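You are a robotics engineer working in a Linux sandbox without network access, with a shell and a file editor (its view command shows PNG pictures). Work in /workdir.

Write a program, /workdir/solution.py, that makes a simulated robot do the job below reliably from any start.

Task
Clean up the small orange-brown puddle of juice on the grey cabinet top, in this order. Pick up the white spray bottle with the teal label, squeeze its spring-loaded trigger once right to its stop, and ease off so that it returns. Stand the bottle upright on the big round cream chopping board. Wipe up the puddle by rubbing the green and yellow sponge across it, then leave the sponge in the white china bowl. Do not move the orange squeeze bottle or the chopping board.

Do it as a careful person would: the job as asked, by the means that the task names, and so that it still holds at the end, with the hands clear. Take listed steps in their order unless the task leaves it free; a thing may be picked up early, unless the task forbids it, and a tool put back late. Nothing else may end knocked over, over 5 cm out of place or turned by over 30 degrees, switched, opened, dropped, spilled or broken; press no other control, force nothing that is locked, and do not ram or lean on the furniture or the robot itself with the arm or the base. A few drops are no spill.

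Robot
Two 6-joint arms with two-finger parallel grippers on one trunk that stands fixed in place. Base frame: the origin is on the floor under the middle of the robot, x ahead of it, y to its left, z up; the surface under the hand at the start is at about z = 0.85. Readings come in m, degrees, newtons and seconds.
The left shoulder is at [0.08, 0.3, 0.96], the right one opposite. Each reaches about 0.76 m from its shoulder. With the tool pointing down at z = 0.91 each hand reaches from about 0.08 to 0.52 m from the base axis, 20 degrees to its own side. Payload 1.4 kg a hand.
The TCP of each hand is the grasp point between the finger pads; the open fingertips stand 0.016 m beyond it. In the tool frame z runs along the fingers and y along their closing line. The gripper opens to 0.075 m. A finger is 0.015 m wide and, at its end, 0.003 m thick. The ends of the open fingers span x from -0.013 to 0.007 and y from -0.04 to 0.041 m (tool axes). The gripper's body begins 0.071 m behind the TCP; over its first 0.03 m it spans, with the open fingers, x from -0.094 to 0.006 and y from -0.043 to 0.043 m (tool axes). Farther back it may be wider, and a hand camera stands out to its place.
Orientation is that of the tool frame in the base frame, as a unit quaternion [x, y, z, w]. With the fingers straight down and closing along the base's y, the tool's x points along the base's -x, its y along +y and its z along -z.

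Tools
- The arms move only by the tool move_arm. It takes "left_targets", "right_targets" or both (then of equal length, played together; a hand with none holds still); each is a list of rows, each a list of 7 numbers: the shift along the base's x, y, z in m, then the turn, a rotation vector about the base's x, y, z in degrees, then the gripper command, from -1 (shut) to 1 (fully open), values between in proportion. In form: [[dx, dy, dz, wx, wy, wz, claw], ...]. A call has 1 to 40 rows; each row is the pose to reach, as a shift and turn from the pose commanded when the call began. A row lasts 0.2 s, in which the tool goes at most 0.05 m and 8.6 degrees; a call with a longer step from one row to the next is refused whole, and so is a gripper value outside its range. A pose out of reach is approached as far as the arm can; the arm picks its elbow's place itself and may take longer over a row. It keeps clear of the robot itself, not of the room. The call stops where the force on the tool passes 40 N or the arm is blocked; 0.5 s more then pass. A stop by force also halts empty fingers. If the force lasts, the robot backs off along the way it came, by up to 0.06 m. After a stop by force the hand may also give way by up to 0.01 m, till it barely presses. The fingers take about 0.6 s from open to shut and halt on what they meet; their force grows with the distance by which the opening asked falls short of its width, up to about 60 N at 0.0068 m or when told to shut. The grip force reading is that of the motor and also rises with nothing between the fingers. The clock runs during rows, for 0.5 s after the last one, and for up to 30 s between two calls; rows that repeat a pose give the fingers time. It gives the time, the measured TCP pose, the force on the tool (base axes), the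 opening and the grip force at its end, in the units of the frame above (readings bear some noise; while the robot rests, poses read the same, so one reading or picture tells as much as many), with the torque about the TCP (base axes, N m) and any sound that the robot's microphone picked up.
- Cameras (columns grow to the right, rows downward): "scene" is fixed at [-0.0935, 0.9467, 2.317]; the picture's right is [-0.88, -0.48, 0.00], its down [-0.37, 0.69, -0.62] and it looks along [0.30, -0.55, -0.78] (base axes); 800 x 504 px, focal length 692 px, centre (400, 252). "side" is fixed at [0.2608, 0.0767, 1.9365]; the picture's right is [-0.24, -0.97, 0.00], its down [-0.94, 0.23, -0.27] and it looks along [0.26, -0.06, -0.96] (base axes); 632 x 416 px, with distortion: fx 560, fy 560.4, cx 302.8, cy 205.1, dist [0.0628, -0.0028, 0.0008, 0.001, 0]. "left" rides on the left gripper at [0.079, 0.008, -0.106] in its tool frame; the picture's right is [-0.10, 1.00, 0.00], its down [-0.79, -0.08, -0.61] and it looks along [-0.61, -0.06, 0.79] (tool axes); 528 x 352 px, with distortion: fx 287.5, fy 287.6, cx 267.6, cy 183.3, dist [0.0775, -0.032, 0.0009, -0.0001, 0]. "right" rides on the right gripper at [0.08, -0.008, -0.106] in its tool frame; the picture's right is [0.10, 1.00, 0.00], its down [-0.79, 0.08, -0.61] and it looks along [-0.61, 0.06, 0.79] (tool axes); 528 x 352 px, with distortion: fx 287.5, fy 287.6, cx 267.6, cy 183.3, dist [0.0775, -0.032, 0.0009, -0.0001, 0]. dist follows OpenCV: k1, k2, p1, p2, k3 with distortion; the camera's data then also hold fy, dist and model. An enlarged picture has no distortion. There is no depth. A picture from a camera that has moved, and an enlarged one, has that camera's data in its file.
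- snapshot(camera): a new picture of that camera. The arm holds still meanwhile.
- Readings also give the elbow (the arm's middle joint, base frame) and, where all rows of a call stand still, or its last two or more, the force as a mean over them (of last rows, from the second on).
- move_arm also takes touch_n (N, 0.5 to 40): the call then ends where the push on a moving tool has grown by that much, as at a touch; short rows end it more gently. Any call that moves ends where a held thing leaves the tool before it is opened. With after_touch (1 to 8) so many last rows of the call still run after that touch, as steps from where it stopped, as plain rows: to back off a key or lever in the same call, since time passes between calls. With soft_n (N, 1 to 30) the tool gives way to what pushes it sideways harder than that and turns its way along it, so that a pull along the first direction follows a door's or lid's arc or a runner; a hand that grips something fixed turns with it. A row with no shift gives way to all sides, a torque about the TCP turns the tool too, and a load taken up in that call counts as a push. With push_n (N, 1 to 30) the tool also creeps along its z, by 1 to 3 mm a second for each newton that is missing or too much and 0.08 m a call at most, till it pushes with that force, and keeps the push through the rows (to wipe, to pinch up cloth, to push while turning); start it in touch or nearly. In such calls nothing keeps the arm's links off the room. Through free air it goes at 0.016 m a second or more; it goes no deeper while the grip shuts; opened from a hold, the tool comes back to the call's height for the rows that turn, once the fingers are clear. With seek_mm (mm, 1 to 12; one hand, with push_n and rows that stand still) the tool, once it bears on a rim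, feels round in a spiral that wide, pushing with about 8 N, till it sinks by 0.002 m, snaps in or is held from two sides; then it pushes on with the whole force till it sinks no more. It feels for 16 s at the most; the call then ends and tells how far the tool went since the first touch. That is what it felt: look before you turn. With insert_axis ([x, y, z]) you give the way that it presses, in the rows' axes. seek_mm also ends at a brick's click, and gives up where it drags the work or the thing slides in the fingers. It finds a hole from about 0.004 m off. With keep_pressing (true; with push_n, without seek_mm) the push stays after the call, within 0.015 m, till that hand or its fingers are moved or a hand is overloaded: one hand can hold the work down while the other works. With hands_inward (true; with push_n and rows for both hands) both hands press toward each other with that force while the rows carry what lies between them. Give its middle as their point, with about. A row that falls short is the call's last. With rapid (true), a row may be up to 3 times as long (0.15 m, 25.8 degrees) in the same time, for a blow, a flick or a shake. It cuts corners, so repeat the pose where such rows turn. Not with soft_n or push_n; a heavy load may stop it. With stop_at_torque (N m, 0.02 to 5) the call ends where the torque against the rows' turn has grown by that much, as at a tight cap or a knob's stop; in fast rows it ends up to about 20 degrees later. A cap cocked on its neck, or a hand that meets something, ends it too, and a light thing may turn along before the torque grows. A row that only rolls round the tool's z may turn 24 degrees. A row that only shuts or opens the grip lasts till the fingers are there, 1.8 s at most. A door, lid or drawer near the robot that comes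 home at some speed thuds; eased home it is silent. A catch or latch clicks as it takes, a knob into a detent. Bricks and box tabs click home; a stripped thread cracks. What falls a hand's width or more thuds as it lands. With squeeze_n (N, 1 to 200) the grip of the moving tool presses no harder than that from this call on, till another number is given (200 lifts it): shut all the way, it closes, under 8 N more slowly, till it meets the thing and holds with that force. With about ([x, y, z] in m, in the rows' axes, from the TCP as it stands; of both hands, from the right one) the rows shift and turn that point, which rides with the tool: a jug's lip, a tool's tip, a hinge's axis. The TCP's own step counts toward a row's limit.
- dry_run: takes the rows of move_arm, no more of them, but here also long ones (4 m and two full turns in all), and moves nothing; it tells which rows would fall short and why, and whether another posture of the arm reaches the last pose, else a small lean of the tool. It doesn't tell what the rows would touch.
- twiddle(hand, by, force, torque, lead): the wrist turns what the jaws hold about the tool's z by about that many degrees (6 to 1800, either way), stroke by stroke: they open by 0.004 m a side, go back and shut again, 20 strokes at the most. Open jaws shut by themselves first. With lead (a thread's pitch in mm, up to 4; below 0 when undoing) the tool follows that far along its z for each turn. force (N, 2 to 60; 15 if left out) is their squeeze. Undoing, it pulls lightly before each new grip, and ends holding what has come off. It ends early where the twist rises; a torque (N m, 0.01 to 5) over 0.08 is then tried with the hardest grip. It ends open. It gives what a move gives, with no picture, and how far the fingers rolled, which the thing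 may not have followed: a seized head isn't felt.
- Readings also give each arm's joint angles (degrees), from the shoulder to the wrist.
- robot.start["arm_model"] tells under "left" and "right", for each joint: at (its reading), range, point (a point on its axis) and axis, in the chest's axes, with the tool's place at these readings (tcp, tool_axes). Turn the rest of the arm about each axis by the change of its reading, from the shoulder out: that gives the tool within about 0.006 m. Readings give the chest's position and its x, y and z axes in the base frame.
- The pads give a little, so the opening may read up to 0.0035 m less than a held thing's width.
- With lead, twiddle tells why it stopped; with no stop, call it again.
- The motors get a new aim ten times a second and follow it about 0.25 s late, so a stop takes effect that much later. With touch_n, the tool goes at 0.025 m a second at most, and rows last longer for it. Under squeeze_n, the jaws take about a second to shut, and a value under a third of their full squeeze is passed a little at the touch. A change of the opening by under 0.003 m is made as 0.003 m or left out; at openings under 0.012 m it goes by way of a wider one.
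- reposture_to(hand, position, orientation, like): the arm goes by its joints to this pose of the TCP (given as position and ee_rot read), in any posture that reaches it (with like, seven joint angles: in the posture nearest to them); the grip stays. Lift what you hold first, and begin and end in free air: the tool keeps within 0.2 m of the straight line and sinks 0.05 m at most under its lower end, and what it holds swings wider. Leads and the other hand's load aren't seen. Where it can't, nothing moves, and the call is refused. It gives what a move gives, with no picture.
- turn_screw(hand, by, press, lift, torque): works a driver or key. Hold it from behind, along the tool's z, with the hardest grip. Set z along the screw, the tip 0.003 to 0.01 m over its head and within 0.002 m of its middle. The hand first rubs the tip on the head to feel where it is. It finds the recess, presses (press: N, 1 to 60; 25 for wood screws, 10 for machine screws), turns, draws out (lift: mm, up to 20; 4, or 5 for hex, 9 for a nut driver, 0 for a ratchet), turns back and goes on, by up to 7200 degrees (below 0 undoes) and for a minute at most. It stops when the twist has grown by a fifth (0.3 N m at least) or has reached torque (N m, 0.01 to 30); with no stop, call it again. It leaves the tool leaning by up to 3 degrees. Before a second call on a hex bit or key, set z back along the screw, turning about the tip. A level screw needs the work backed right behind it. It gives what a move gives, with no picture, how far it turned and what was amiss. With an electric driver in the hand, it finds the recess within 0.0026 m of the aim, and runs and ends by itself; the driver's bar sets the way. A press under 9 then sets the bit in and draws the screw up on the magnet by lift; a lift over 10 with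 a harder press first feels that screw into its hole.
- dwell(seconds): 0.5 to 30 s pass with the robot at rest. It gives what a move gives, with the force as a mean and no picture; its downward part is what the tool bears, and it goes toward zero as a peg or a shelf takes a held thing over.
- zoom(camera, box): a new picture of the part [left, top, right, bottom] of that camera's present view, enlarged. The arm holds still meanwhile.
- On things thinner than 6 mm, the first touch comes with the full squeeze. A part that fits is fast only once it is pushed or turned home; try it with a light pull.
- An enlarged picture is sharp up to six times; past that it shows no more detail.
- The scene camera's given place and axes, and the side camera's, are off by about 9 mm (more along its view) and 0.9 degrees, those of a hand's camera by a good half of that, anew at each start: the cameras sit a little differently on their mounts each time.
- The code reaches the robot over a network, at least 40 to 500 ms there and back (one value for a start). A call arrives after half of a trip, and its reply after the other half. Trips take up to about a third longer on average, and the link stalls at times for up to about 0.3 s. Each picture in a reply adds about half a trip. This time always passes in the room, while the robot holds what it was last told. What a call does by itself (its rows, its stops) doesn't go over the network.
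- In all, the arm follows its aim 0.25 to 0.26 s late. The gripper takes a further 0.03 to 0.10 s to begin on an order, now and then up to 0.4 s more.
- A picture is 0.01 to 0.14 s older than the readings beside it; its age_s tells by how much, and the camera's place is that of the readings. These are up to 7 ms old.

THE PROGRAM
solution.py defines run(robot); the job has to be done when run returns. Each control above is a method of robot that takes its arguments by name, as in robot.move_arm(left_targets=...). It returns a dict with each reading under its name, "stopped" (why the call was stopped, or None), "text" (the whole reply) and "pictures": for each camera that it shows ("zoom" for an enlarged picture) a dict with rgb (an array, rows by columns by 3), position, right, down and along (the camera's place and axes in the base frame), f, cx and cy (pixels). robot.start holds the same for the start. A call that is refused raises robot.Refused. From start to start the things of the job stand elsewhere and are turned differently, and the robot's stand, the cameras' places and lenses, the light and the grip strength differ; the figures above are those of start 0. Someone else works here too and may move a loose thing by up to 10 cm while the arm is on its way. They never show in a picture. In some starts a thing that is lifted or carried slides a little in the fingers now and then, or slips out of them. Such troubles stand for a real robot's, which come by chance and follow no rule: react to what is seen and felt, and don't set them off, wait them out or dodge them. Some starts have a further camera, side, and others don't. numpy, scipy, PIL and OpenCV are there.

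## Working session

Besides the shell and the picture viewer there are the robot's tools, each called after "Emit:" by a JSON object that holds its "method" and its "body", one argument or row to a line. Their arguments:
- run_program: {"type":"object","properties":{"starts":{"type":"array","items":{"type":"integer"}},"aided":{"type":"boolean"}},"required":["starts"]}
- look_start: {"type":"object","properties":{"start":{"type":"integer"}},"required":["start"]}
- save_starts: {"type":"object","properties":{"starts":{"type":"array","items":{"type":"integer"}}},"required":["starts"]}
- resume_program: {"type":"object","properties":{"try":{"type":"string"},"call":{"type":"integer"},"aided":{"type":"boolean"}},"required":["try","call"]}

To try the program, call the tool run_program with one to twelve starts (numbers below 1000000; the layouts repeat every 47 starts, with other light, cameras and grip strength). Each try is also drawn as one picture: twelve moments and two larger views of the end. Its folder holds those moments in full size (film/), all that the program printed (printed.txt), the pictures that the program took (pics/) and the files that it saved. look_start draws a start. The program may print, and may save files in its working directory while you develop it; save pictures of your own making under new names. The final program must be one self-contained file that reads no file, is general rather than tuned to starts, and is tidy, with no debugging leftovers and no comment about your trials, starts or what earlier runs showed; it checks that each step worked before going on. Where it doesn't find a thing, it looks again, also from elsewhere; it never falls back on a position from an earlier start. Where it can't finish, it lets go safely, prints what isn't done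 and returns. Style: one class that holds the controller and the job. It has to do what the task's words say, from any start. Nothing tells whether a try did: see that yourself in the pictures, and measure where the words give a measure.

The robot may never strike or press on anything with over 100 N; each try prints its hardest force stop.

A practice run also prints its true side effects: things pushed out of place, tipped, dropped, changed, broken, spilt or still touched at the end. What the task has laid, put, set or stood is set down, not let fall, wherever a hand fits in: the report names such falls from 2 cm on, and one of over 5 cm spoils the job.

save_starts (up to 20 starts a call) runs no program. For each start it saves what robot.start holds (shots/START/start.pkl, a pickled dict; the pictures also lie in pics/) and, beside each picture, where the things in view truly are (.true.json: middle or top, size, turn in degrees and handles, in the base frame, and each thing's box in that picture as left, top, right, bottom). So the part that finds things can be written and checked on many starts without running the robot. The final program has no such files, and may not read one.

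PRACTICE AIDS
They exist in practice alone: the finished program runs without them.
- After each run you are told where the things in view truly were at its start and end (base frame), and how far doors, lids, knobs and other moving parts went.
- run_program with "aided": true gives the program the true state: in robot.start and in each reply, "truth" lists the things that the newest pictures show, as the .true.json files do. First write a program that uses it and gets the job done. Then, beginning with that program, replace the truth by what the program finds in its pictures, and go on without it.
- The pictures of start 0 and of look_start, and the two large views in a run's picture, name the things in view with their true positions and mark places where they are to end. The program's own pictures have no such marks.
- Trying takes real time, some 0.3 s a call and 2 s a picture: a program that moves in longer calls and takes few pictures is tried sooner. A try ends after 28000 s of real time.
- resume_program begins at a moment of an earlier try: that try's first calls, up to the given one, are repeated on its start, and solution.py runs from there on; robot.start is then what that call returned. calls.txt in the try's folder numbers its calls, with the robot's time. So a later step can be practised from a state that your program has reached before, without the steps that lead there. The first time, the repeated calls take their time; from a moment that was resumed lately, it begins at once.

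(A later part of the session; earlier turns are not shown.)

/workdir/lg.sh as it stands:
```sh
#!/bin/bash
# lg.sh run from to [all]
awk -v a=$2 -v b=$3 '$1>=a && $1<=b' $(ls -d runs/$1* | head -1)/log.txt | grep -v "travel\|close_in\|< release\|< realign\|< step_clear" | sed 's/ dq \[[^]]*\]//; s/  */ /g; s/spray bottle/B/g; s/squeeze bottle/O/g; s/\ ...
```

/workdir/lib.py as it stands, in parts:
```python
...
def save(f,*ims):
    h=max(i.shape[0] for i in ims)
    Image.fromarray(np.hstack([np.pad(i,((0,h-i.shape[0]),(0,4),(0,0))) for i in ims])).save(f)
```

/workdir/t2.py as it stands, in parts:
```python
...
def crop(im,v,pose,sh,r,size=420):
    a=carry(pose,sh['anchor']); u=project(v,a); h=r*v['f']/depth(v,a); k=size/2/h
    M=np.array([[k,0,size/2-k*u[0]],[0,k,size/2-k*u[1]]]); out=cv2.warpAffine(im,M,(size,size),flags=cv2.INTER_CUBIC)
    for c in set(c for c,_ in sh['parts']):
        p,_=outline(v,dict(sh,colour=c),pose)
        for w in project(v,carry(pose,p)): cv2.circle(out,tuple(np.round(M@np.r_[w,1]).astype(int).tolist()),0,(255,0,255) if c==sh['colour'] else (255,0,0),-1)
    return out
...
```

Emit:
{"method": "run_program", "body": {
  "starts": [181,44,65,133],
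  "aided": true
}}

```text
start 181: the program ran to its end; ended at 372 s after 182 calls; force stops 0; side effects: none; picture: runs/057_start181/film.png
truly, at the start (base frame, m): spray bottle middle [0.639, -0.077, 0.985], turned -66.0 degrees; spray bottle trigger middle [0.624, -0.043, 1.075], turned to -0.0 degrees (shut 0.0, open 20.0); chopping board middle [0.633, 0.203, 0.858], turned 8.0 degrees; sponge middle [0.488, -0.248, 0.867]; china bowl middle [0.683, -0.261, 0.878], turned 55.0 degrees; chilli squeeze bottle middle [0.489, -0.355, 0.956], turned 117.0 degrees; cabinet drawer middle [0.549, 0.233, 0.688], slid to 0.0 (shut 0.0, open 0.26); sink scraper middle [0.628, 0.496, 0.859], turned -88.0 degrees; freezer door middle [0.337, -0.665, 1.005], turned to 0.0 degrees (shut 0.0, open 110.0)
truly, at the end (base frame, m): spray bottle middle [0.625, 0.213, 1.001], turned -48.0 degrees; spray bottle trigger middle [0.6, 0.24, 1.092], turned to -0.0 degrees (shut 0.0, open 20.0); chopping board middle [0.633, 0.203, 0.858], turned 8.0 degrees; sponge middle [0.688, -0.265, 0.877]; china bowl middle [0.683, -0.261, 0.878], turned 55.0 degrees; chilli squeeze bottle middle [0.489, -0.355, 0.956], turned 117.0 degrees; spice jar middle [0.463, -0.478, 1.28], turned -118.0 degrees; spice jar middle [0.515, -0.446, 1.278], turned -115.0 degrees; spice jar lid middle [0.463, -0.478, 1.327], turned -118.0 degrees; spice jar lid middle [0.515, -0.446, 1.323], turned -115.0 degrees; spice jar middle [0.442, -0.54, 1.278], turned -132.0 degrees; freezer door middle [0.337, -0.665, 1.005], turned to 0.0 degrees (shut 0.0, open 110.0)
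truly, parts that move: spray bottle trigger turns from 0 (shut) to 20 (open) degrees: -0 at the start, -0 to 20 on the way, -0 at the end; cabinet drawer slides from 0 (shut) to 260 (open) mm: 0 at the start, 0 to 0 on the way, 0 at the end; freezer door turns from 0 (shut) to 110 (open) degrees: 0 at the start, 0 to 0 on the way, 0 at the end; sink tap knob turns from 0 (shut) to 120 (open) degrees: 0 at the start, 0 to 0 on the way, 0 at the end; tall cabinet door turns from 0 (shut) to 88 (open) degrees: 0 at the start, 0 to 0 on the way, 0 at the end
The job is done.

start 44: the program ran to its end; ended at 315 s after 161 calls; force stops 0; side effects: none; picture: runs/057_start44/film.png
truly, at the start (base frame, m): spray bottle middle [0.654, -0.077, 0.985], turned -151.0 degrees; spray bottle trigger middle [0.686, -0.059, 1.075], turned to -0.0 degrees (shut 0.0, open 20.0); chopping board middle [0.68, 0.232, 0.858], turned 177.0 degrees; sponge middle [0.486, -0.247, 0.867]; china bowl middle [0.687, -0.259, 0.878], turned 79.0 degrees; chilli squeeze bottle middle [0.483, -0.353, 0.956], turned -80.0 degrees; cabinet drawer middle [0.549, 0.233, 0.688], slid to 0.0 (shut 0.0, open 0.26); sink scraper middle [0.628, 0.496, 0.859], turned -88.0 degrees; freezer door middle [0.337, -0.665, 1.005], turned to 0.0 degrees (shut 0.0, open 110.0)
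truly, at the end (base frame, m): spray bottle middle [0.622, 0.163, 1.001], turned -138.0 degrees; spray bottle trigger middle [0.649, 0.188, 1.092], turned to -0.0 degrees (shut 0.0, open 20.0); chopping board middle [0.68, 0.232, 0.858], turned 177.0 degrees; sponge middle [0.687, -0.264, 0.877]; china bowl middle [0.687, -0.259, 0.878], turned 79.0 degrees; chilli squeeze bottle middle [0.483, -0.353, 0.956], turned -80.0 degrees; spice jar middle [0.463, -0.478, 1.28], turned -118.0 degrees; spice jar middle [0.515, -0.446, 1.278], turned -115.0 degrees; spice jar middle [0.442, -0.54, 1.278], turned -132.0 degrees; freezer door middle [0.337, -0.665, 1.005], turned to 0.0 degrees (shut 0.0, open 110.0); spice jar middle [0.57, -0.483, 1.284], turned -110.0 degrees; cabinet drawer middle [0.549, 0.233, 0.688], slid to 0.0 (shut 0.0, open 0.26)
truly, parts that move: spray bottle trigger turns from 0 (shut) to 20 (open) degrees: -0 at the start, -0 to 20 on the way, -0 at the end; cabinet drawer slides from 0 (shut) to 260 (open) mm: 0 at the start, 0 to 0 on the way, 0 at the end; freezer door turns from 0 (shut) to 110 (open) degrees: 0 at the start, 0 to 0 on the way, 0 at the end; tall cabinet door turns from 0 (shut) to 88 (open) degrees: 0 at the start, 0 to 0 on the way, 0 at the end
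The job is done.

start 65: the program ran to its end; ended at 393 s after 162 calls; force stops 0; side effects: none; picture: runs/057_start65/film.png
truly, at the start (base frame, m): spray bottle middle [0.69, -0.091, 0.985], turned 45.0 degrees; spray bottle trigger middle [0.664, -0.116, 1.075], turned to -0.0 degrees (shut 0.0, open 20.0); chopping board middle [0.701, 0.207, 0.858], turned 80.0 degrees; sponge middle [0.565, -0.21, 0.866]; china bowl middle [0.699, -0.253, 0.878], turned -177.0 degrees; chilli squeeze bottle middle [0.522, -0.31, 0.956], turned -159.0 degrees; cabinet drawer middle [0.599, 0.233, 0.688], slid to 0.0 (shut 0.0, open 0.26); sink scraper middle [0.678, 0.496, 0.859], turned -88.0 degrees; freezer door middle [0.387, -0.665, 1.005], turned to 0.0 degrees (shut 0.0, open 110.0)
truly, at the end (base frame, m): spray bottle middle [0.631, 0.151, 1.001], turned 39.0 degrees; spray bottle trigger middle [0.602, 0.128, 1.091], turned to -0.0 degrees (shut 0.0, open 20.0); chopping board middle [0.701, 0.207, 0.858], turned 80.0 degrees; sponge middle [0.7, -0.255, 0.877]; china bowl middle [0.698, -0.254, 0.878], turned -176.0 degrees; chilli squeeze bottle middle [0.522, -0.31, 0.956], turned -159.0 degrees; spice jar middle [0.513, -0.478, 1.28], turned -118.0 degrees; spice jar middle [0.565, -0.446, 1.278], turned -115.0 degrees; spice jar lid middle [0.513, -0.478, 1.327], turned -118.0 degrees; spice jar middle [0.492, -0.54, 1.278], turned -132.0 degrees; spice jar lid middle [0.565, -0.446, 1.323], turned -115.0 degrees
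truly, parts that move: spray bottle trigger turns from 0 (shut) to 20 (open) degrees: -0 at the start, -0 to 20 on the way, -0 at the end; cabinet drawer slides from 0 (shut) to 260 (open) mm: 0 at the start, 0 to 0 on the way, 0 at the end; freezer door turns from 0 (shut) to 110 (open) degrees: 0 at the start, 0 to 0 on the way, 0 at the end; tall cabinet door turns from 0 (shut) to 88 (open) degrees: 0 at the start, 0 to 0 on the way, 0 at the end
The job is done.

start 133: the program ran to its end; ended at 223 s after 100 calls; force stops 0; side effects: none; picture: runs/057_start133/film.png
truly, at the start (base frame, m): spray bottle middle [0.647, -0.053, 0.985], turned -4.0 degrees; spray bottle trigger middle [0.61, -0.05, 1.075], turned to -0.0 degrees (shut 0.0, open 20.0); chopping board middle [0.623, 0.22, 0.858], turned 79.0 degrees; sponge middle [0.56, -0.202, 0.866]; china bowl middle [0.741, -0.24, 0.878], turned 101.0 degrees; chilli squeeze bottle middle [0.506, -0.313, 0.955], turned -3.0 degrees; cabinet drawer middle [0.549, 0.233, 0.688], slid to 0.0 (shut 0.0, open 0.26); sink scraper middle [0.628, 0.496, 0.859], turned -88.0 degrees; freezer door middle [0.337, -0.665, 1.005], turned to 0.0 degrees (shut 0.0, open 110.0)
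truly, at the end (base frame, m): spray bottle middle [0.573, 0.17, 1.001], turned 40.0 degrees; spray bottle trigger middle [0.545, 0.146, 1.092], turned to -0.0 degrees (shut 0.0, open 20.0); chopping board middle [0.623, 0.22, 0.858], turned 79.0 degrees; sponge middle [0.589, -0.207, 0.866]; china bowl middle [0.741, -0.24, 0.878], turned 101.0 degrees; chilli squeeze bottle middle [0.506, -0.313, 0.955], turned -3.0 degrees; spice jar middle [0.463, -0.478, 1.28], turned -118.0 degrees; spice jar middle [0.515, -0.446, 1.278], turned -115.0 degrees; spice jar lid middle [0.463, -0.478, 1.327], turned -118.0 degrees; spice jar lid middle [0.515, -0.446, 1.323], turned -115.0 degrees; spice jar middle [0.442, -0.54, 1.278], turned -132.0 degrees; spice jar lid middle [0.442, -0.54, 1.323], turned -132.0 degrees; spice jar middle [0.522, -0.522, 1.28], turned -120.0 degrees; spice jar middle [0.57, -0.483, 1.284], turned -110.0 degrees; freezer door middle [0.337, -0.665, 1.005], turned to 0.0 degrees (shut 0.0, open 110.0)
truly, parts that move: spray bottle trigger turns from 0 (shut) to 20 (open) degrees: -0 at the start, -0 to 20 on the way, -0 at the end; cabinet drawer slides from 0 (shut) to 260 (open) mm: 0 at the start, 0 to 0 on the way, 0 at the end; freezer door turns from 0 (shut) to 110 (open) degrees: 0 at the start, 0 to 0 on the way, 0 at the end; tall cabinet door turns from 0 (shut) to 88 (open) degrees: 0 at the start, 0 to 0 on the way, 0 at the end
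Stopping: there is no room to take the sponge anew
Not done: wipe up the puddle; leave the sponge in the bowl.
```

```bash
cd /workdir; python wst.py 57 57; ./lg.sh 057_start133 58 100 | grep -v "INTOOL\|route gaps\|track" | cut -c1-170; grep -n "MOVED\|stop\|leant\|outside" runs/057_*/log.txt | cut -c1-220
```

```text
057_133 (-0 -268 -18) seen 4,4,3,3 tcp 12 e2 lag6 [lag9 z10 w34]->0 [lag12 z9 w32]->0 [lag15 z-8 w24]->0 [ 2 -4 -1 ]
057_181 (-0 44 0) seen 7,8,7,8 tcp 16 e1 lag4 [lag18 z11 w28]->232 [lag26 z10 w28]->242 [lag66 z8 w26]->127 [lag19 z19 w34]->0 [-9 3 -7 ]
057_44 (-0 50 0) seen 22,21,18 tcp 28 e-2 lag2 [lag17 z25 w30]->20 [lag17 z26 w30]->0 [lag28 z21 w31]->0 [lag13 z29 w31]->0 [-10 4 -8 ]
057_65 (-0 44 0) seen 1,0,-2,1 tcp 10 e3 lag6 [lag15 z14 w23]->0 [lag18 z13 w16]->0 [lag19 z13 w16]->0 [lag28 z8 w31]->0 [ -2 -11 -11 ]
 58 . 106.0 r 6 <.5635 -.1932 .8816 t 66 -268 -19> e [-1 -1 3] F9 lag7 w .0747 .1 
 59 . 107.0 r 2 <.5640 -.1918 .8818 t 67 -268 -19> e [0 0 3] F7 lag4 w .0747 .0 
 60 < sight_of right sponge = <.5598 -.2047 .8696 o 66 1 -1> TRUE [.56, -.202, .866] yaw 66 top .882 
 61 . 108.1 r 1 <.5663 -.1928 .8821 t 66 -268 -19> e [2 1 5] F7 lag5 w .0747 .0 
 62 . 109.0 r 2 <.5655 -.1930 .8793 t 66 -267 -19> e [1 1 2] F11 lag6 w .0747 .0 
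 63 < sight_of right sponge = <.5615 -.2059 .8696 o 65 1 -1> TRUE [.562, -.203, .866] yaw 65 top .882 
 64 . 113.4 r 2 <.5665 -.1956 .8789 t 66 -267 -20> e [ 2 -2 1] F13 lag6 w .0357 8.9 
 64 < take_hold right sponge = True 
 65 . 115.0 r 5 <.5551 -.1887 .9096 t 66 -267 -19> e [ 0 -1 -1] F3 lag9 w .0341 8.2 
 65 < pick_sponge = None 
 65 > wipe right arr(399, 3) 0
 66 . 119.3 r 16 <.4733 -.0973 .9089 t 121 -267 -19> e [ 1 2 -2] F5 lag6 w .0341 8.6 
 67 . 120.9 r 5 <.4748 -.0976 .8810 t 121 -267 -20> e [2 1 6] F4 lag13 w .0342 8.6 
 68 . 121.9 r 2 <.4739 -.0988 .8747 t 121 -267 -19> e [ 1 0 -1] F6 lag29 w .0343 10.0 
 69 . 130.5 r 40 <.4799 -.0850 .8758 t 122 -268 -21> e [25 24 0] F8 lag29 w .0343 9.6 
 70 . 139.1 r 40 <.5051 -.0835 .8749 t 121 -266 -20> e [50 25 -1] F9 lag27 w .0343 9.6 
 71 . 140.5 r 4 <.4631 -.1044 .8772 t 121 -267 -20> e [8 5 2] F8 lag28 w .0343 9.3 
 72 . 141.4 r 2 <.4624 -.1048 .8805 t 122 -267 -21> e [7 4 5] F6 lag11 w .0342 8.9 
 73 . 142.8 r 4 <.4558 -.1099 .9145 t 121 -267 -19> e [ 1 -1 -1] F3 lag9 w .0341 9.0 
 73 < wipe = True 
 73 > move_aside right
 74 . 145.9 r 11 <.5752 -.1890 .9163 t 121 -267 -19> e [0 0 1] F2 lag4 w .0326 9.0 
 74 < move_aside = None 
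 75 wetview seen 1.00 max .00 [140.958 140.018 140.57 ]
 75 < juice_left = [] 
 75 > wipe right arr(15, 3) 1
 76 . 149.6 r 12 <.4626 -.0810 .9084 t 136 -267 -18> e [-1 0 -2] F2 lag4 w .0326 8.8 
 77 . 151.4 r 6 <.4661 -.0802 .8812 t 137 -267 -20> e [3 1 6] F4 lag13 w .0328 9.3 
 78 . 152.4 r 2 <.4637 -.0807 .8744 t 136 -267 -19> e [ 1 0 -1] F5 lag37 w .0329 10.2 
 79 . 161.0 r 40 <.4707 -.0577 .8748 t 137 -268 -21> e [16 31 -1] F6 lag35 w .0329 9.7 
 80 . 169.6 r 40 <.4946 -.0579 .8731 t 136 -266 -19> e [39 31 -2] F8 lag30 w .0329 10.4 
 81 . 171.0 r 4 <.4636 -.0796 .8759 t 137 -267 -21> e [8 9 0] F8 lag36 w .0328 9.5 
 82 . 172.0 r 2 <.4631 -.0829 .8802 t 137 -267 -21> e [8 6 5] F4 lag13 w .0328 9.4 
 83 . 173.4 r 4 <.4552 -.0897 .9147 t 137 -267 -19> e [ 0 -1 -1] F4 lag9 w .0326 9.0 
 83 < wipe = True 
 83 > move_aside right
 84 . 175.7 r 7 <.4950 -.1700 .9541 t 136 -267 -18> e [ 0 -1 -1] F3 lag3 w .0326 8.6 
 84 < move_aside = None 
 85 wetview seen 1.00 max .11 [134.655 133.42 134.263]
 85 < juice_left = [] 
 85 > wipe right arr(15, 3) 2
 86 . 179.5 r 11 <.4293 -.1075 .9077 t 121 -267 -18> e [-1 2 -3] F2 lag5 w .0326 8.5 
 87 . 181.1 r 5 <.4330 -.1081 .8813 t 122 -267 -20> e [3 1 6] F4 lag13 w .0328 8.8 
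 88 . 182.1 r 2 <.4305 -.1085 .8733 t 121 -267 -19> e [ 1 1 -2] F6 lag35 w .0329 10.6 
 89 . 190.7 r 40 <.4226 -.0700 .8614 t 119 -268 -0> e [ 6 47 -14] F15 lag63 w .0237 11.4 
 90 . 199.4 r 40 <.4188 -.1182 .8489 t 121 88 -6> e [ 2 -2 -27] F14 lag37 w .0242 14.6 
 91 . 204.0 r 20 <.4022 -.1201 .8585 t 120 -269 -15> e [-15 -3 -17] F4 lag6 w .0241 14.1 
 92 . 205.0 r 2 <.4099 -.1183 .8712 t 121 -268 -17> e [-7 -2 -4] F2 lag19 w .0241 13.8 
 93 . 206.3 r 4 <.4174 -.1165 .9150 t 122 -267 -19> e [1 0 0] F3 lag8 w .0241 13.8 
 93 < wipe = True 
 93 > move_aside right
 94 . 210.2 r 15 <.5762 -.1968 .9166 t 121 -267 -19> e [-1 0 1] F2 lag4 w .0241 13.4 
 94 < move_aside = None 
 95 wetview seen 1.00 max .00 [145.291 144.691 145.654]
 95 < juice_left = [] 
 95 Traceback (most recent call last):
 95 > let_go
 96 . 214.2 r 16 <.5786 -.1975 .8837 t 122 -266 -19> e [ 2 -1 6] F3 lag14 w .0241 13.8 
 96 > release right sponge
 97 . 215.4 r 2 <.5788 -.1975 .8807 t 122 -266 -19> e [ 2 -1 3] F3 lag12 w .0371 7.2 
 98 . 216.6 r 2 <.5788 -.1980 .8787 t 122 -267 -19> e [ 2 -1 1] F2 lag10 
 99 . 218.4 r 6 <.5776 -.1963 .9421 t 122 -267 -19> e [1 0 0] F3 lag8 
100 . 223.2 r 21 <.2955 -.2244 1.0603 t 18 28 -0> e [ 0 -1 1] F3 lag2 
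100 < let_go = None 
100 END ['wipe up the puddle', 'leave the sponge in the bowl'] mount {left:<.0033 .0015 .0034 o 0 0 0>,right:<.0031 -.0006 .0009 o 0 0 0>} offset {scene:[-.016 .021 0 ],s
runs/057_start44/log.txt:81: 24  . 56.2 r 12 <0.6365 -0.0687 1.1366 t 27 -2 2> e [  3   2 -54] dq [ 0.   1.7  1.9  4.7 -0.   0.2] F4 lag150 w 0.0238 51.7 ['stops so far: 1', 'stopped in row 12 (right hand): the arm was b
runs/057_start44/log.txt:89: 27  . 58.3 r 2 <0.6216 -0.0760 1.1884 t 26 -9 1> e [ 1 -1 -2] dq [-0.1  0.  -0.4  1.1  0.   0.1] F10 lag107 w 0.0239 50.8 ['stops so far: 1']
runs/057_start44/log.txt:92: 28   . 61.7 l 14 <0.5890 0.0181 1.0859 t -64 -13 -0> e [0 0 0] dq [-0.  -0.2  0.1  0.4 -0.1  0.2] F8 lag3 w 0.075 0.1 ['stops so far: 1']
runs/057_start44/log.txt:98: 30   . 64.4 l 9 <0.6259 -0.0347 1.0960 t -58 -14 -1> e [-1  1  2] dq [ 0.1 -0.4  0.2  0.4  0.2  0.1] F8 lag7 w 0.075 0.0 ['stops so far: 1']
runs/057_start44/log.txt:102: 32   . 65.5 l 1 <0.6275 -0.0376 1.0957 t -60 -14 -1> e [-1  0  1] dq [-0.  -0.3  0.3  0.1  0.   0.1] F12 lag3 w 0.075 0.1 ['stops so far: 1']
runs/057_start44/log.txt:106: 34   . 67.4 l 5 <0.6473 -0.0707 1.1056 t -59 -14 -1> e [-1  0  1] dq [-0.1 -0.3  0.5 -0.4 -0.1  0.1] F14 lag6 w 0.075 0.1 ['stops so far: 1']
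runs/057_start44/log.txt:110: 36   . 68.4 l 1 <0.6494 -0.0725 1.1060 t -61 -15 -1> e [1 1 0] dq [ 0.  -0.2  0.4 -0.2 -0.4  0.1] F12 lag2 w 0.075 0.1 ['stops so far: 1']
runs/057_start44/log.txt:115: 38  . 69.9 l 2 <0.6474 -0.0737 1.1063 t -61 -15 -1> e [-1  0  1] dq [ 0.  -0.3  0.3  0.1  0.2 -0.3] F7 lag4 w 0.053 46.7 ['heard: click', 'stops so far: 1']
runs/057_start44/log.txt:116: 39  . 71.5 l 2 <0.6507 -0.0695 1.1065 t -61 -15 -2> e [2 4 1] dq [ 0.4 -0.4  0.4  0.1 -0.3 -0.3] F1 lag4 w 0.075 0.0 ['stops so far: 1']
runs/057_start44/log.txt:117: 40  . 74.1 l 10 <0.5963 0.0227 1.0712 t -61 -15 -1> e [ 1  0 -5] dq [ 0.   0.7  0.1 -0.5 -0.2 -0.2] F6 lag9 w 0.075 0.1 ['stops so far: 1']
runs/057_start44/log.txt:123: 42  . 77.8 l 14 <0.3057 0.2794 1.0602 t -5 28 0> e [-1  1  1] dq [ 0.1 -0.7  0.2  0.1 -0.2 -0.1] F2 lag4 w 0.075 0.0 ['stops so far: 1']
runs/057_start44/log.txt:129: 44  . 83.8 r 21 <0.5987 0.1778 1.1566 t 40 -5 1> e [  3   4 -34] dq [0.1 1.5 0.1 3.2 0.3 0.5] F14 lag145 w 0.0238 51.4 ['stops so far: 2', 'stopped in row 21 (right hand): the arm was blocke
runs/057_start44/log.txt:136: 48  . 89.2 r 16 <0.5943 0.1750 1.1538 t 40 -11 2> e [-1  1  3] dq [ 0.  -0.   0.3 -1.1 -0.3  0.6] F2 lag2 w 0.0239 51.1 ['stops so far: 2']
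runs/057_start44/log.txt:138: 49   . 90.4 r 2 <0.5948 0.1742 1.1537 t 40 -11 1> e [0 0 3] dq [ 0.  -0.1  0.3 -1.  -0.2 -0.1] F2 lag2 w 0.0378 0.8 ['stops so far: 2']
runs/057_start44/log.txt:139: 50   . 91.7 r 2 <0.5946 0.1742 1.1520 t 40 -10 1> e [-1  0  1] dq [ 0.1 -0.1  0.2 -0.4  0.1  0.1] F5 lag4 w 0.0749 0.0 ['stops so far: 2']
runs/057_start44/log.txt:140: 51   . 94.1 r 9 <0.5194 0.1102 1.1276 t 40 -9 1> e [ 0 -1 -6] dq [-0.   0.1  0.8 -0.5  0.  -0.1] F8 lag10 w 0.0749 0.0 ['stops so far: 2']
runs/057_start44/log.txt:148: 53  . 98.0 r 14 <0.2949 -0.2235 1.0592 t 18 28 -0> e [-1  0  0] dq [-0.1 -0.3  0.1  0.2 -0.2 -0.2] F4 lag4 w 0.0749 0.0 ['stops so far: 2']
runs/057_start44/log.txt:160: 57   . 102.2 r 12 <0.4391 -0.2213 0.9284 t -42 46 0> e [0 0 0] dq [-0.  -0.2  0.3 -0.3 -0.2 -0.2] F8 lag2 w 0.0749 0.1 ['stops so far: 2']
runs/057_start44/log.txt:167: 61   . 104.3 r 4 <0.4652 -0.2170 0.9301 t -48 44 5> e [-1  0  0] dq [ 0.1 -0.2  0.2  0.   0.1  0.1] F1 lag4 w 0.0749 0.1 ['stops so far: 2']
runs/057_start44/log.txt:170: 63   . 105.4 r 1 <0.4684 -0.2175 0.9267 t -48 44 4> e [-1  0 -1] dq [ 0.1 -0.   0.3 -0.2 -0.1 -0. ] F8 lag3 w 0.0749 0.0 ['stops so far: 2']
runs/057_start44/log.txt:173: 65   . 107.3 r 6 <0.4855 -0.2342 0.8881 t -49 45 4> e [-1  0 -1] dq [0.1 0.1 0.  0.2 0.1 0.1] F2 lag6 w 0.0749 0.0 ['stops so far: 2']
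runs/057_start44/log.txt:177: 67   . 112.3 r 2 <0.4866 -0.2353 0.8893 t -49 44 4> e [ 0 -1  0] dq [-0.   0.1 -0.2  0.2  0.4 -0.1] F4 lag8 w 0.0334 8.4 ['stops so far: 2']
runs/057_start44/log.txt:179: 68  . 113.9 r 5 <0.4729 -0.2206 0.9185 t -48 45 4> e [0 1 0] dq [-0.   0.4 -0.7  0.8 -0.4  0.1] F2 lag7 w 0.0308 8.3 ['stops so far: 2']
runs/057_start44/log.txt:184: 69   . 117.6 r 13 <0.4759 -0.1150 0.9190 t -31 45 4> e [-1 -1 -3] dq [-0.2  0.1  0.4 -0.2 -0.4 -0.3] F3 lag6 w 0.0306 8.7 ['stops so far: 2']
runs/057_start44/log.txt:186: 70  . 119.2 r 5 <0.4772 -0.1128 0.8926 t -31 44 4> e [0 1 6] dq [ 0.2 -0.5 -0.4  0.6  0.6  0.3] F4 lag13 w 0.0308 9.4 ['stops so far: 2']
runs/057_start44/log.txt:187: 71  . 120.2 r 2 <0.4761 -0.1141 0.8878 t -31 44 4> e [-1 -1  1] dq [ 0.1 -0.2  0.2 -0.1  0.3 -0.4] F7 lag30 w 0.031 9.8 ['stops so far: 2']
runs/057_start44/log.txt:188: 72  . 128.8 r 40 <0.4734 -0.1168 0.8916 t -30 44 8> e [ 7 14  5] dq [ 0.5 -0.1 -0.3 -2.6 -1.5  0.6] F8 lag35 w 0.0308 9.1 ['stops so far: 2']
runs/057_start44/log.txt:189: 73  . 137.3 r 40 <0.4748 -0.1158 0.8917 t -30 44 8> e [ 8 15  5] dq [ 0.6 -0.  -0.1 -3.3 -1.2  0.8] F9 lag36 w 0.0308 9.5 ['stops so far: 2']
runs/057_start44/log.txt:190: 74  . 138.3 r 2 <0.4749 -0.1212 0.8955 t -30 44 8> e [ 8 10  8] dq [ 0.3 -0.6 -0.1 -2.7 -0.7  0. ] F5 lag19 w 0.0308 8.7 ['stops so far: 2']
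runs/057_start44/log.txt:191: 75  . 139.7 r 4 <0.4651 -0.1318 0.9256 t -31 45 4> e [-2 -1 -1] dq [-0.1 -0.1  0.2  0.3 -0.4 -0.2] F2 lag9 w 0.0306 9.1 ['stops so far: 2']
runs/057_start44/log.txt:196: 76   . 142.2 r 8 <0.4653 -0.2113 0.9237 t -31 45 4> e [-1  0 -3] dq [-0.1  0.   0.6 -0.5 -0.2 -0.1] F4 lag6 w 0.0306 8.9 ['stops so far: 2']
runs/057_start44/log.txt:205: 78   . 145.2 r 8 <0.4763 -0.0909 0.9195 t -16 45 4> e [ 0  1 -3] dq [ 0.2  0.5 -0.2  0.1  0.2  0.3] F7 lag2 w 0.0306 8.4 ['stops so far: 2']
runs/057_start44/log.txt:207: 79  . 146.8 r 5 <0.4768 -0.0902 0.8946 t -16 44 5> e [0 2 8] dq [ 0.2 -0.9 -0.3  0.4  0.2  0.1] F6 lag16 w 0.0308 9.0 ['stops so far: 2']
runs/057_start44/log.txt:208: 80  . 147.7 r 2 <0.4752 -0.0909 0.8889 t -16 45 4> e [-1  1  2] dq [ 0.2 -0.3  0.   0.3 -0.1 -0.2] F8 lag41 w 0.031 10.0 ['stops so far: 2']
runs/057_start44/log.txt:209: 81  . 156.3 r 40 <0.4733 -0.0291 0.8885 t -16 44 4> e [ 2 84  1] dq [  9.3  10.7 -17.1  10.8   5.1   8.6] F8 lag32 w 0.031 9.8 ['stops so far: 2']
runs/057_start44/log.txt:210: 82  . 164.9 r 40 <0.5014 -0.0479 0.8860 t -18 43 -2> e [30 65 -1] dq [  6.8  17.2 -27.3  18.1   8.9   6.2] F11 lag41 w 0.031 9.8 ['stops so far: 2']
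runs/057_start44/log.txt:211: 83  . 168.5 r 15 <0.4754 -0.0953 0.8934 t -15 44 8> e [ 4 17  6] dq [ 0.8 -0.2 -0.2 -2.6 -1.9  0.9] F7 lag46 w 0.0308 9.2 ['stops so far: 2']
runs/057_start44/log.txt:212: 84  . 169.5 r 2 <0.4769 -0.0979 0.8970 t -15 43 8> e [ 6 15 10] dq [ 0.7 -0.6 -0.1 -2.7 -1.1  0.7] F5 lag25 w 0.0308 9.1 ['stops so far: 2']
runs/057_start44/log.txt:213: 85  . 170.9 r 4 <0.4690 -0.1127 0.9233 t -16 45 4> e [-2  0 -4] dq [-0.1  0.   0.6 -0.3 -0.8 -0.1] F3 lag12 w 0.0306 8.6 ['stops so far: 2']
runs/057_start44/log.txt:218: 86   . 173.4 r 8 <0.4716 -0.1927 0.9244 t -16 45 4> e [ 1  0 -3] dq [-0.   0.5 -0.1 -0.1 -0.1 -0.1] F2 lag8 w 0.0306 8.5 ['stops so far: 2']
runs/057_start44/log.txt:227: 88   . 176.8 r 10 <0.4936 -0.1272 0.9206 t 29 45 4> e [ 0  0 -1] dq [ 0.1  0.2 -0.1  0.2  0.4 -0.1] F5 lag5 w 0.0306 8.4 ['stops so far: 2']
runs/057_start44/log.txt:229: 89  . 178.6 r 6 <0.4958 -0.1262 0.8973 t 29 43 4> e [ 2  1 10] dq [-0.1 -1.1 -0.2  0.1 -0.2 -0.1] F7 lag18 w 0.0308 9.8 ['stops so far: 2']
runs/057_start44/log.txt:230: 90  . 179.6 r 2 <0.4941 -0.1271 0.8912 t 29 44 4> e [1 0 4] dq [-0.  -0.6  0.   0.   0.1  0.1] F11 lag55 w 0.031 10.9 ['stops so far: 2']
runs/057_start44/log.txt:231: 91  . 188.2 r 40 <0.4236 -0.0623 0.8910 t 26 44 1> e [-81  83   4] dq [19.3 -8.4 10.8 -3.9 18.  12.8] F11 lag49 w 0.0312 10.5 ['stops so far: 2']
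runs/057_start44/log.txt:232: 92  . 196.8 r 40 <0.5067 -0.0930 0.8895 t 30 44 6> e [ 2 53  2] dq [ 6.2  3.6 -5.3  0.9  2.1  4.6] F8 lag48 w 0.031 10.1 ['stops so far: 2']
runs/057_start44/log.txt:233: 93  . 202.0 r 23 <0.4906 -0.1207 0.8878 t 33 44 9> e [-14  25   1] dq [ 1.6 -0.1  0.1  0.6 -4.9  1.4] F9 lag52 w 0.031 11.1 ['stops so far: 2']
runs/057_start44/log.txt:234: 94  . 202.9 r 2 <0.5055 -0.1311 0.8972 t 31 42 7> e [ 1 14 10] dq [ 0.5 -0.3 -0.7 -0.8 -3.2  0.9] F4 lag19 w 0.0308 9.4 ['stops so far: 2']
runs/057_start44/log.txt:235: 95  . 204.3 r 4 <0.5032 -0.1445 0.9233 t 29 45 4> e [-1  1 -4] dq [ 0.1  0.3  0.4 -0.4 -0.2  0.1] F5 lag12 w 0.0308 9.1 ['stops so far: 2']
runs/057_start44/log.txt:240: 96   . 205.8 r 3 <0.5028 -0.1862 0.9236 t 29 45 4> e [-2 -1 -3] dq [ 0.1  0.1  0.5 -0.2  0.5  0. ] F5 lag4 w 0.0308 9.3 ['stops so far: 2']
runs/057_start44/log.txt:248: 98  . 207.5 r 3 <0.5044 -0.1855 0.9228 t 38 45 4> e [ 1  0 -1] dq [ 0.2  0.1  0.1 -0.3  0.6  0.3] F6 lag1 w 0.0308 8.4 ['stops so far: 2']
runs/057_start44/log.txt:250: 99 . 211.3 r 16 <0.5039 -0.1859 0.8956 t 39 44 4> e [0 0 7] dq [-0.2 -0.9 -0.1  0.4 -0.4 -0.2] F5 lag14 w 0.0308 9.2 ['stops so far: 2']
runs/057_start44/log.txt:252:100  . 212.4 r 2 <0.5038 -0.1855 0.8943 t 39 44 4> e [0 0 5] dq [-0.2 -0.8  0.2 -0.1 -0.6 -0.2] F4 lag12 w 0.0458 5.3 ['stops so far: 2']
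runs/057_start44/log.txt:253:101  . 213.6 r 2 <0.5030 -0.1861 0.8883 t 39 44 4> e [-1  0 -1] dq [-0.2  0.   0.2 -0.1 -0.6 -0.3] F2 lag6 w 0.0749 0.0 ['stops so far: 2']
runs/057_start44/log.txt:254:102  . 215.4 r 6 <0.5023 -0.1843 0.9538 t 39 45 4> e [-2  1  0] dq [ 0.2 -0.1  0.1  0.2 -0.   0.2] F4 lag8 w 0.0749 0.1 ['stops so far: 2']
runs/057_start44/log.txt:258:103  . 218.0 r 10 <0.2951 -0.2225 1.0593 t 18 28 0> e [-1  1  0] dq [ 0.5 -0.1 -0.1  0.2  0.5  0.5] F2 lag4 w 0.0749 0.0 ['stops so far: 2']
runs/057_start44/log.txt:263:107   . 221.3 r 11 <0.4286 -0.1771 1.1071 t 25 64 -2> e [23  7  3] dq [-0.1  1.3 -1.3 -4.4 -0.1 -0.4] F13 lag22 w 0.0749 0.1 ['stops so far: 2']
runs/057_start44/log.txt:264:108   . 222.0 r 2 <0.4216 -0.1785 1.1034 t 25 66 -2> e [16  6 -1] dq [ 0.1  0.5  0.4 -3.9 -0.1 -0.2] F8 lag20 w 0.0749 0.0 ['right hand out of reach, approached as far as the arm can: row 1 (
runs/057_start44/log.txt:268:109   . 223.6 r 5 <0.4231 -0.1790 1.1082 t 1 65 5> e [15  6  3] dq [-0.2 -0.2  0.5 -4.3 -0.9 -0.2] F8 lag17 w 0.0749 0.0 ['stops so far: 2']
runs/057_start44/log.txt:269:110   . 224.4 r 2 <0.4188 -0.1816 1.1035 t 1 66 4> e [11  3 -1] dq [-0.1 -0.6  1.8 -3.9 -0.2 -0.1] F5 lag12 w 0.0749 0.0 ['right hand out of reach, approached as far as the arm can: row 1 (ro
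runs/057_start44/log.txt:273:111   . 226.6 r 8 <0.4201 -0.1782 1.1003 t 49 68 -9> e [ 9  4 -5] dq [ 0.8 -0.6  2.8 -4.1  1.9  0.5] F6 lag9 w 0.0749 0.0 ['stops so far: 2']
runs/057_start44/log.txt:274:112   . 227.4 r 2 <0.4188 -0.1787 1.1011 t 49 68 -8> e [ 8  3 -5] dq [ 0.5 -0.9  3.  -4.   1.1  0.3] F3 lag7 w 0.0749 0.1 ['right hand out of reach, approached as far as the arm can: row 1 (r
runs/057_start44/log.txt:278:113   . 230.2 l 11 <0.4073 0.1857 1.1064 t -25 68 1> e [2 1 2] dq [ 0.3  0.4 -1.   0.4  0.1  0.3] F11 lag5 w 0.075 0.2 ['stops so far: 2']
runs/057_start44/log.txt:282:115   . 233.1 l 11 <0.3059 0.2809 1.0611 t -5 28 0> e [-1  3  2] dq [ 0.6 -0.4 -0.2  0.4  0.2  0.6] F5 lag3 w 0.075 0.1 ['stops so far: 2']
runs/057_start44/log.txt:290:116   . 236.4 l 11 <0.4074 0.1861 1.1020 t -1 69 -3> e [ 0  1 -3] dq [ 0.1 -0.4  1.3 -0.7  0.   0.4] F7 lag4 w 0.075 0.0 ['stops so far: 2']
runs/057_start44/log.txt:294:118   . 239.3 l 11 <0.3071 0.2767 1.0603 t -5 28 -0> e [ 0 -2  1] dq [-0.5 -0.1 -0.1 -0.1 -0.3 -0.3] F4 lag3 w 0.075 0.1 ['stops so far: 2']
runs/057_start44/log.txt:302:119   . 242.4 l 11 <0.4093 0.1808 1.1057 t -49 69 7> e [-1 -1  0] dq [-0.4 -0.3  0.4 -0.1 -0.4 -0.2] F11 lag4 w 0.075 0.1 ['stops so far: 2']
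runs/057_start44/log.txt:306:121   . 245.4 l 11 <0.3054 0.2786 1.0613 t -5 28 0> e [-2  0  2] dq [-0.4 -0.5 -0.2  0.4 -0.6 -0.1] F2 lag3 w 0.075 0.1 ['stops so far: 2']
runs/057_start44/log.txt:321:125   . 249.6 r 9 <0.4513 -0.2117 0.9295 t 41 54 0> e [-13  -6  -3] dq [-0.1 -0.9  0.6  3.1  0.7 -1.3] F4 lag14 w 0.0749 0.1 ['stops so far: 2']
runs/057_start44/log.txt:322:126   . 250.6 r 2 <0.4642 -0.2058 0.9331 t 40 51 0> e [0 0 0] dq [ 0.  -0.1  0.1 -0.2 -0.   0.3] F4 lag4 w 0.0749 0.1 ['stops so far: 2']
runs/057_start44/log.txt:328:129   . 252.4 r 4 <0.4918 -0.1960 0.9375 t 38 46 -2> e [3 1 2] dq [ 0.1 -0.1  0.1 -1.1  0.   0.4] F4 lag3 w 0.0749 0.1 ['stops so far: 2']
runs/057_start44/log.txt:329:130   . 253.3 r 2 <0.4888 -0.1979 0.9351 t 38 47 -1> e [0 0 0] dq [-0.1 -0.1  0.3 -0.5 -0.2  0.3] F1 lag3 w 0.0749 0.1 ['stops so far: 2']
runs/057_start44/log.txt:332:132   . 255.3 r 6 <0.5038 -0.1826 0.8936 t 38 47 -0> e [-3  0 -3] dq [-0.1 -0.1  0.6 -0.2 -0.2  0.3] F5 lag5 w 0.0749 0.0 ['stops so far: 2']
runs/057_start44/log.txt:333:133   . 256.3 r 2 <0.5062 -0.1818 0.8946 t 38 47 -1> e [ 0  1 -2] dq [ 0.1  0.2 -0.   0.  -0.1 -0.1] F2 lag2 w 0.0749 0.0 ['stops so far: 2']
runs/057_start44/log.txt:339:135   . 260.9 r 2 <0.5083 -0.1813 0.8974 t 38 47 -1> e [2 1 1] dq [ 0.2  0.1 -0.3 -0.1  0.3 -0.1] F2 lag2 w 0.0336 8.1 ['stops so far: 2']
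runs/057_start44/log.txt:341:136  . 262.6 r 5 <0.4876 -0.1954 0.9205 t 38 48 -0> e [-4 -2 -6] dq [-0.2  0.   0.9  0.1 -0.  -0.1] F5 lag8 w 0.031 8.8 ['stops so far: 2']
runs/057_start44/log.txt:346:137   . 266.5 r 13 <0.4524 -0.0406 0.9258 t 74 47 -1> e [-2 -1 -4] dq [-0.1 -0.1  0.8 -0.4 -0.1 -0.1] F2 lag6 w 0.031 9.2 ['stops so far: 2']
runs/057_start44/log.txt:348:138  . 268.3 r 6 <0.4537 -0.0382 0.8975 t 74 46 -1> e [0 1 3] dq [ 0.1 -0.6  0.4 -0.4 -0.1  0.1] F5 lag10 w 0.031 9.3 ['stops so far: 2']
runs/057_start44/log.txt:349:139  . 269.3 r 2 <0.4534 -0.0405 0.8940 t 74 47 -1> e [-1 -1  0] dq [-0.1 -0.1  0.2  0.1 -0.1 -0.1] F6 lag26 w 0.0312 9.9 ['stops so far: 2']
runs/057_start44/log.txt:350:140  . 278.0 r 40 <0.4528 -0.0406 0.8949 t 74 47 -2> e [17 -6  1] dq [-1.4  1.6 -2.3  0.2  0.3 -1.7] F6 lag29 w 0.031 9.0 ['stops so far: 2']
runs/057_start44/log.txt:351:141  . 286.4 r 39 <0.4491 -0.0386 0.8959 t 73 46 -4> e [13 -4  2] dq [-0.6  0.1  0.  -2.2  1.5 -0.7] F8 lag33 w 0.031 10.1 ['stops so far: 2']
runs/057_start44/log.txt:352:142  . 287.4 r 2 <0.4450 -0.0345 0.9005 t 74 46 -3> e [9 0 6] dq [-0.1 -0.5 -0.1 -1.7  1.1 -0.4] F9 lag14 w 0.031 9.6 ['stops so far: 2']
runs/057_start44/log.txt:353:143  . 288.7 r 4 <0.4339 -0.0359 0.9330 t 74 47 -1> e [-2 -2 -1] dq [ 0.1 -0.4  0.7 -0.2  0.4  0.1] F3 lag10 w 0.031 8.2 ['stops so far: 2']
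runs/057_start44/log.txt:358:144   . 294.4 r 24 <0.5539 -0.1547 0.9765 t 74 47 -1> e [-2  0  2] dq [-0.1 -0.8  0.9 -0.3 -0.2  0. ] F3 lag4 w 0.031 8.7 ['stops so far: 2']
runs/057_start44/log.txt:373:149   . 301.0 r 23 <0.6740 -0.2598 0.9791 t -11 37 -1> e [-3  0 -4] dq [ 0.1 -0.6  1.7 -0.8  0.  -0.4] F3 lag7 w 0.031 8.4 ['stops so far: 2']
runs/057_start44/log.txt:375:150  . 302.0 r 2 <0.6757 -0.2604 0.9806 t -11 37 -1> e [-1  0 -2] dq [ 0.1  0.   0.3  0.1  0.2 -0.1] F9 lag4 w 0.031 8.8 ['stops so far: 2']
runs/057_start44/log.txt:380:153  . 305.4 r 10 <0.6787 -0.2607 0.9157 t -11 36 -0> e [ 2 -1 -2] dq [-0.1  0.3  0.1 -0.8 -0.1  0.2] F4 lag6 w 0.031 9.4 ['stops so far: 2']
runs/057_start44/log.txt:382:154   . 306.5 r 2 <0.6786 -0.2607 0.9157 t -11 36 -0> e [ 2 -1 -2] dq [-0.1  0.3  0.1 -0.8  0.1  0.1] F4 lag6 w 0.046 5.7 ['stops so far: 2']
runs/057_start44/log.txt:383:155   . 307.7 r 2 <0.6782 -0.2611 0.9145 t -11 37 -1> e [ 1 -1 -3] dq [-0.1  0.4  0.  -0.5 -0.   0.2] F3 lag5 w 0.0749 0.0 ['stops so far: 2']
runs/057_start44/log.txt:384:156   . 309.5 r 6 <0.6784 -0.2591 0.9865 t -11 36 -0> e [2 1 4] dq [ 0.1 -0.3  0.2 -0.8  0.1  0.1] F6 lag4 w 0.0749 0.1 ['stops so far: 2']
runs/057_start44/log.txt:389:157  . 312.9 r 14 <0.2900 -0.2215 1.0525 t 18 29 0> e [-6  2 -7] dq [ 1.7 -0.8  0.9  0.9  1.5  1. ] F3 lag5 w 0.0749 0.0 ['stops so far: 2']
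runs/057_start44/log.txt:390:158  . 313.9 r 2 <0.3008 -0.2220 1.0608 t 18 27 0> e [5 1 2] dq [-0.4  0.8 -0.  -1.4 -0.6 -0.2] F5 lag3 w 0.0749 0.0 ['stops so far: 2']
runs/057_start65/log.txt:399:157   MOVED china bowl [0.699, -0.253, 0.878] -177.0 [0.698, -0.254, 0.878] -176.0 0
```

```bash
cd /workdir && ./lg.sh 057_start181 58 185 | grep -A7 "> wipe\|realign" | grep -v "route gaps\|track\|--" | cut -c1-120; python - <<'E'
from PIL import Image
import glob
d='runs/057_start181/'
fs=sorted(glob.glob(d+'wet_*'))+sorted(glob.glob('runs/056_start181/wet_*'))
W=Image.new('RGB',(3*500,2*500))
for i,f in enumerate(fs[:6]):
    im=Image.open(f).convert('RGB'); w,h=im.size
    W.paste(im.crop((w//2-h//2,0,w//2+h//2,h)).resize((500,500)),((i%3)*500,(i//3)*500))
W.save('v/b.png')
E
```

```text
 86 > realign [-.003 .018 .002]
 87 . 138.4 r 2 <.4813 -.2358 .8731 t 71 62 -8> e [-8 5 -1] F12 lag27 w .0473 8.6 
 87 < take_hold right sponge = True 
 88 . 140.1 r 5 <.4755 -.2236 .8894 t 72 62 -7> e [ -8 14 -19] F6 lag7 w .0371 8.5 
 88 < pick_sponge = None 
 88 > wipe right arr(380, 3) 0
 89 . 145.7 r 21 <.4617 -.0502 .8836 t 77 63 -7> e [-14 12 -23] F3 lag8 w .0371 9.0 
 90 . 147.3 r 5 <.4671 -.0482 .8753 t 76 61 -8> e [-9 14 3] F13 lag33 w .0371 10.3 
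 91 . 148.3 r 2 <.4657 -.0477 .8740 t 76 61 -8> e [-10 14 2] F14 lag53 w .0371 9.4 
 92 . 157.0 r 40 <.4676 -.0458 .8773 t 75 60 -13> e [11 11 5] F11 lag57 w .0286 11.6 
 93 . 165.6 r 40 <.4713 -.0469 .8778 t 75 60 -13> e [15 10 6] F12 lag60 w .0286 11.6 
 94 . 166.7 r 2 <.4706 -.0462 .8788 t 75 60 -14> e [14 11 7] F5 lag38 w .0289 13.2 
 97 > wipe right arr(15, 3) 1
 98 . 176.3 r 17 <.4653 .0044 .8843 t 47 65 -8> e [-11 10 -23] F6 lag12 w .0289 13.4 
 99 . 178.1 r 6 <.4672 .0039 .8758 t 46 63 -9> e [-9 9 4] F12 lag35 w .0289 14.0 
100 . 179.2 r 2 <.4665 .0038 .8743 t 46 63 -8> e [-10 9 2] F16 lag61 w .0289 13.7 
101 . 187.8 r 40 <.4850 -.0096 .8709 t 49 66 -1> e [ 24 -20 -1] F16 lag51 w .0292 14.8 
102 . 196.5 r 40 <.4932 -.0245 .8704 t 50 63 -1> e [ 33 -35 -1] F18 lag63 w .0286 11.5 
103 . 200.1 r 15 <.4806 -.0081 .8770 t 43 62 -15> e [ 20 -18 5] F13 lag73 w .0286 9.9 
107 > wipe right arr(15, 3) 2
108 . 211.5 r 18 <.4489 -.0152 .8840 t 32 66 -8> e [-12 12 -23] F3 lag11 w .0289 13.4 
109 . 213.3 r 6 <.4518 -.0170 .8752 t 32 64 -9> e [-9 10 3] F13 lag34 w .0289 14.3 
110 . 214.3 r 2 <.4499 -.0158 .8737 t 32 64 -8> e [-11 11 2] F18 lag62 w .0289 13.3 
111 . 223.0 r 40 <.4818 -.0519 .8691 t 36 69 2> e [ 37 -53 -3] F21 lag73 w .0272 12.4 
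112 . 231.6 r 40 <.4790 -.0784 .8747 t 30 57 -9> e [ 35 -80 3] F8 lag71 w .0275 14.2 
113 . 239.9 r 38 <.4735 -.0582 .8753 t 25 64 -23> e [ 29 -60 3] F19 lag100 w .0265 8.6 
155 > realign [-.003 -.008 .009]
156 . 317.1 r 2 <.5675 -.1665 .8863 t 51 46 -5> e [5 2 4] F3 lag6 w .0357 9.4 
156 < take_hold right sponge = True 
157 . 318.8 r 5 <.5489 -.1808 .9075 t 50 47 -3> e [-1 -1 -5] F8 lag7 w .034 8.0 
157 < pick_sponge = None 
157 > wipe right arr(15, 3) 0
158 . 322.3 r 11 <.4783 -.0254 .9127 t 58 48 -4> e [-1 -2 -3] F4 lag6 w .034 8.6 
159 . 324.2 r 6 <.4803 -.0213 .8883 t 58 46 -4> e [1 2 8] F6 lag16 w .034 8.8 
160 . 325.2 r 2 <.4792 -.0222 .8835 t 58 47 -4> e [0 1 3] F7 lag40 w .0343 10.0 
161 . 333.9 r 40 <.5404 -.0390 .8858 t 58 45 -6> e [ 89 -32 6] F7 lag40 w .034 10.0 
162 . 342.5 r 40 <.5174 -.0517 .8786 t 60 48 1> e [ 66 -45 -2] F11 lag35 w .0343 9.4 
163 . 346.1 r 15 <.4688 -.0157 .8864 t 56 46 -7> e [17 -9 6] F7 lag43 w .034 9.3 
```

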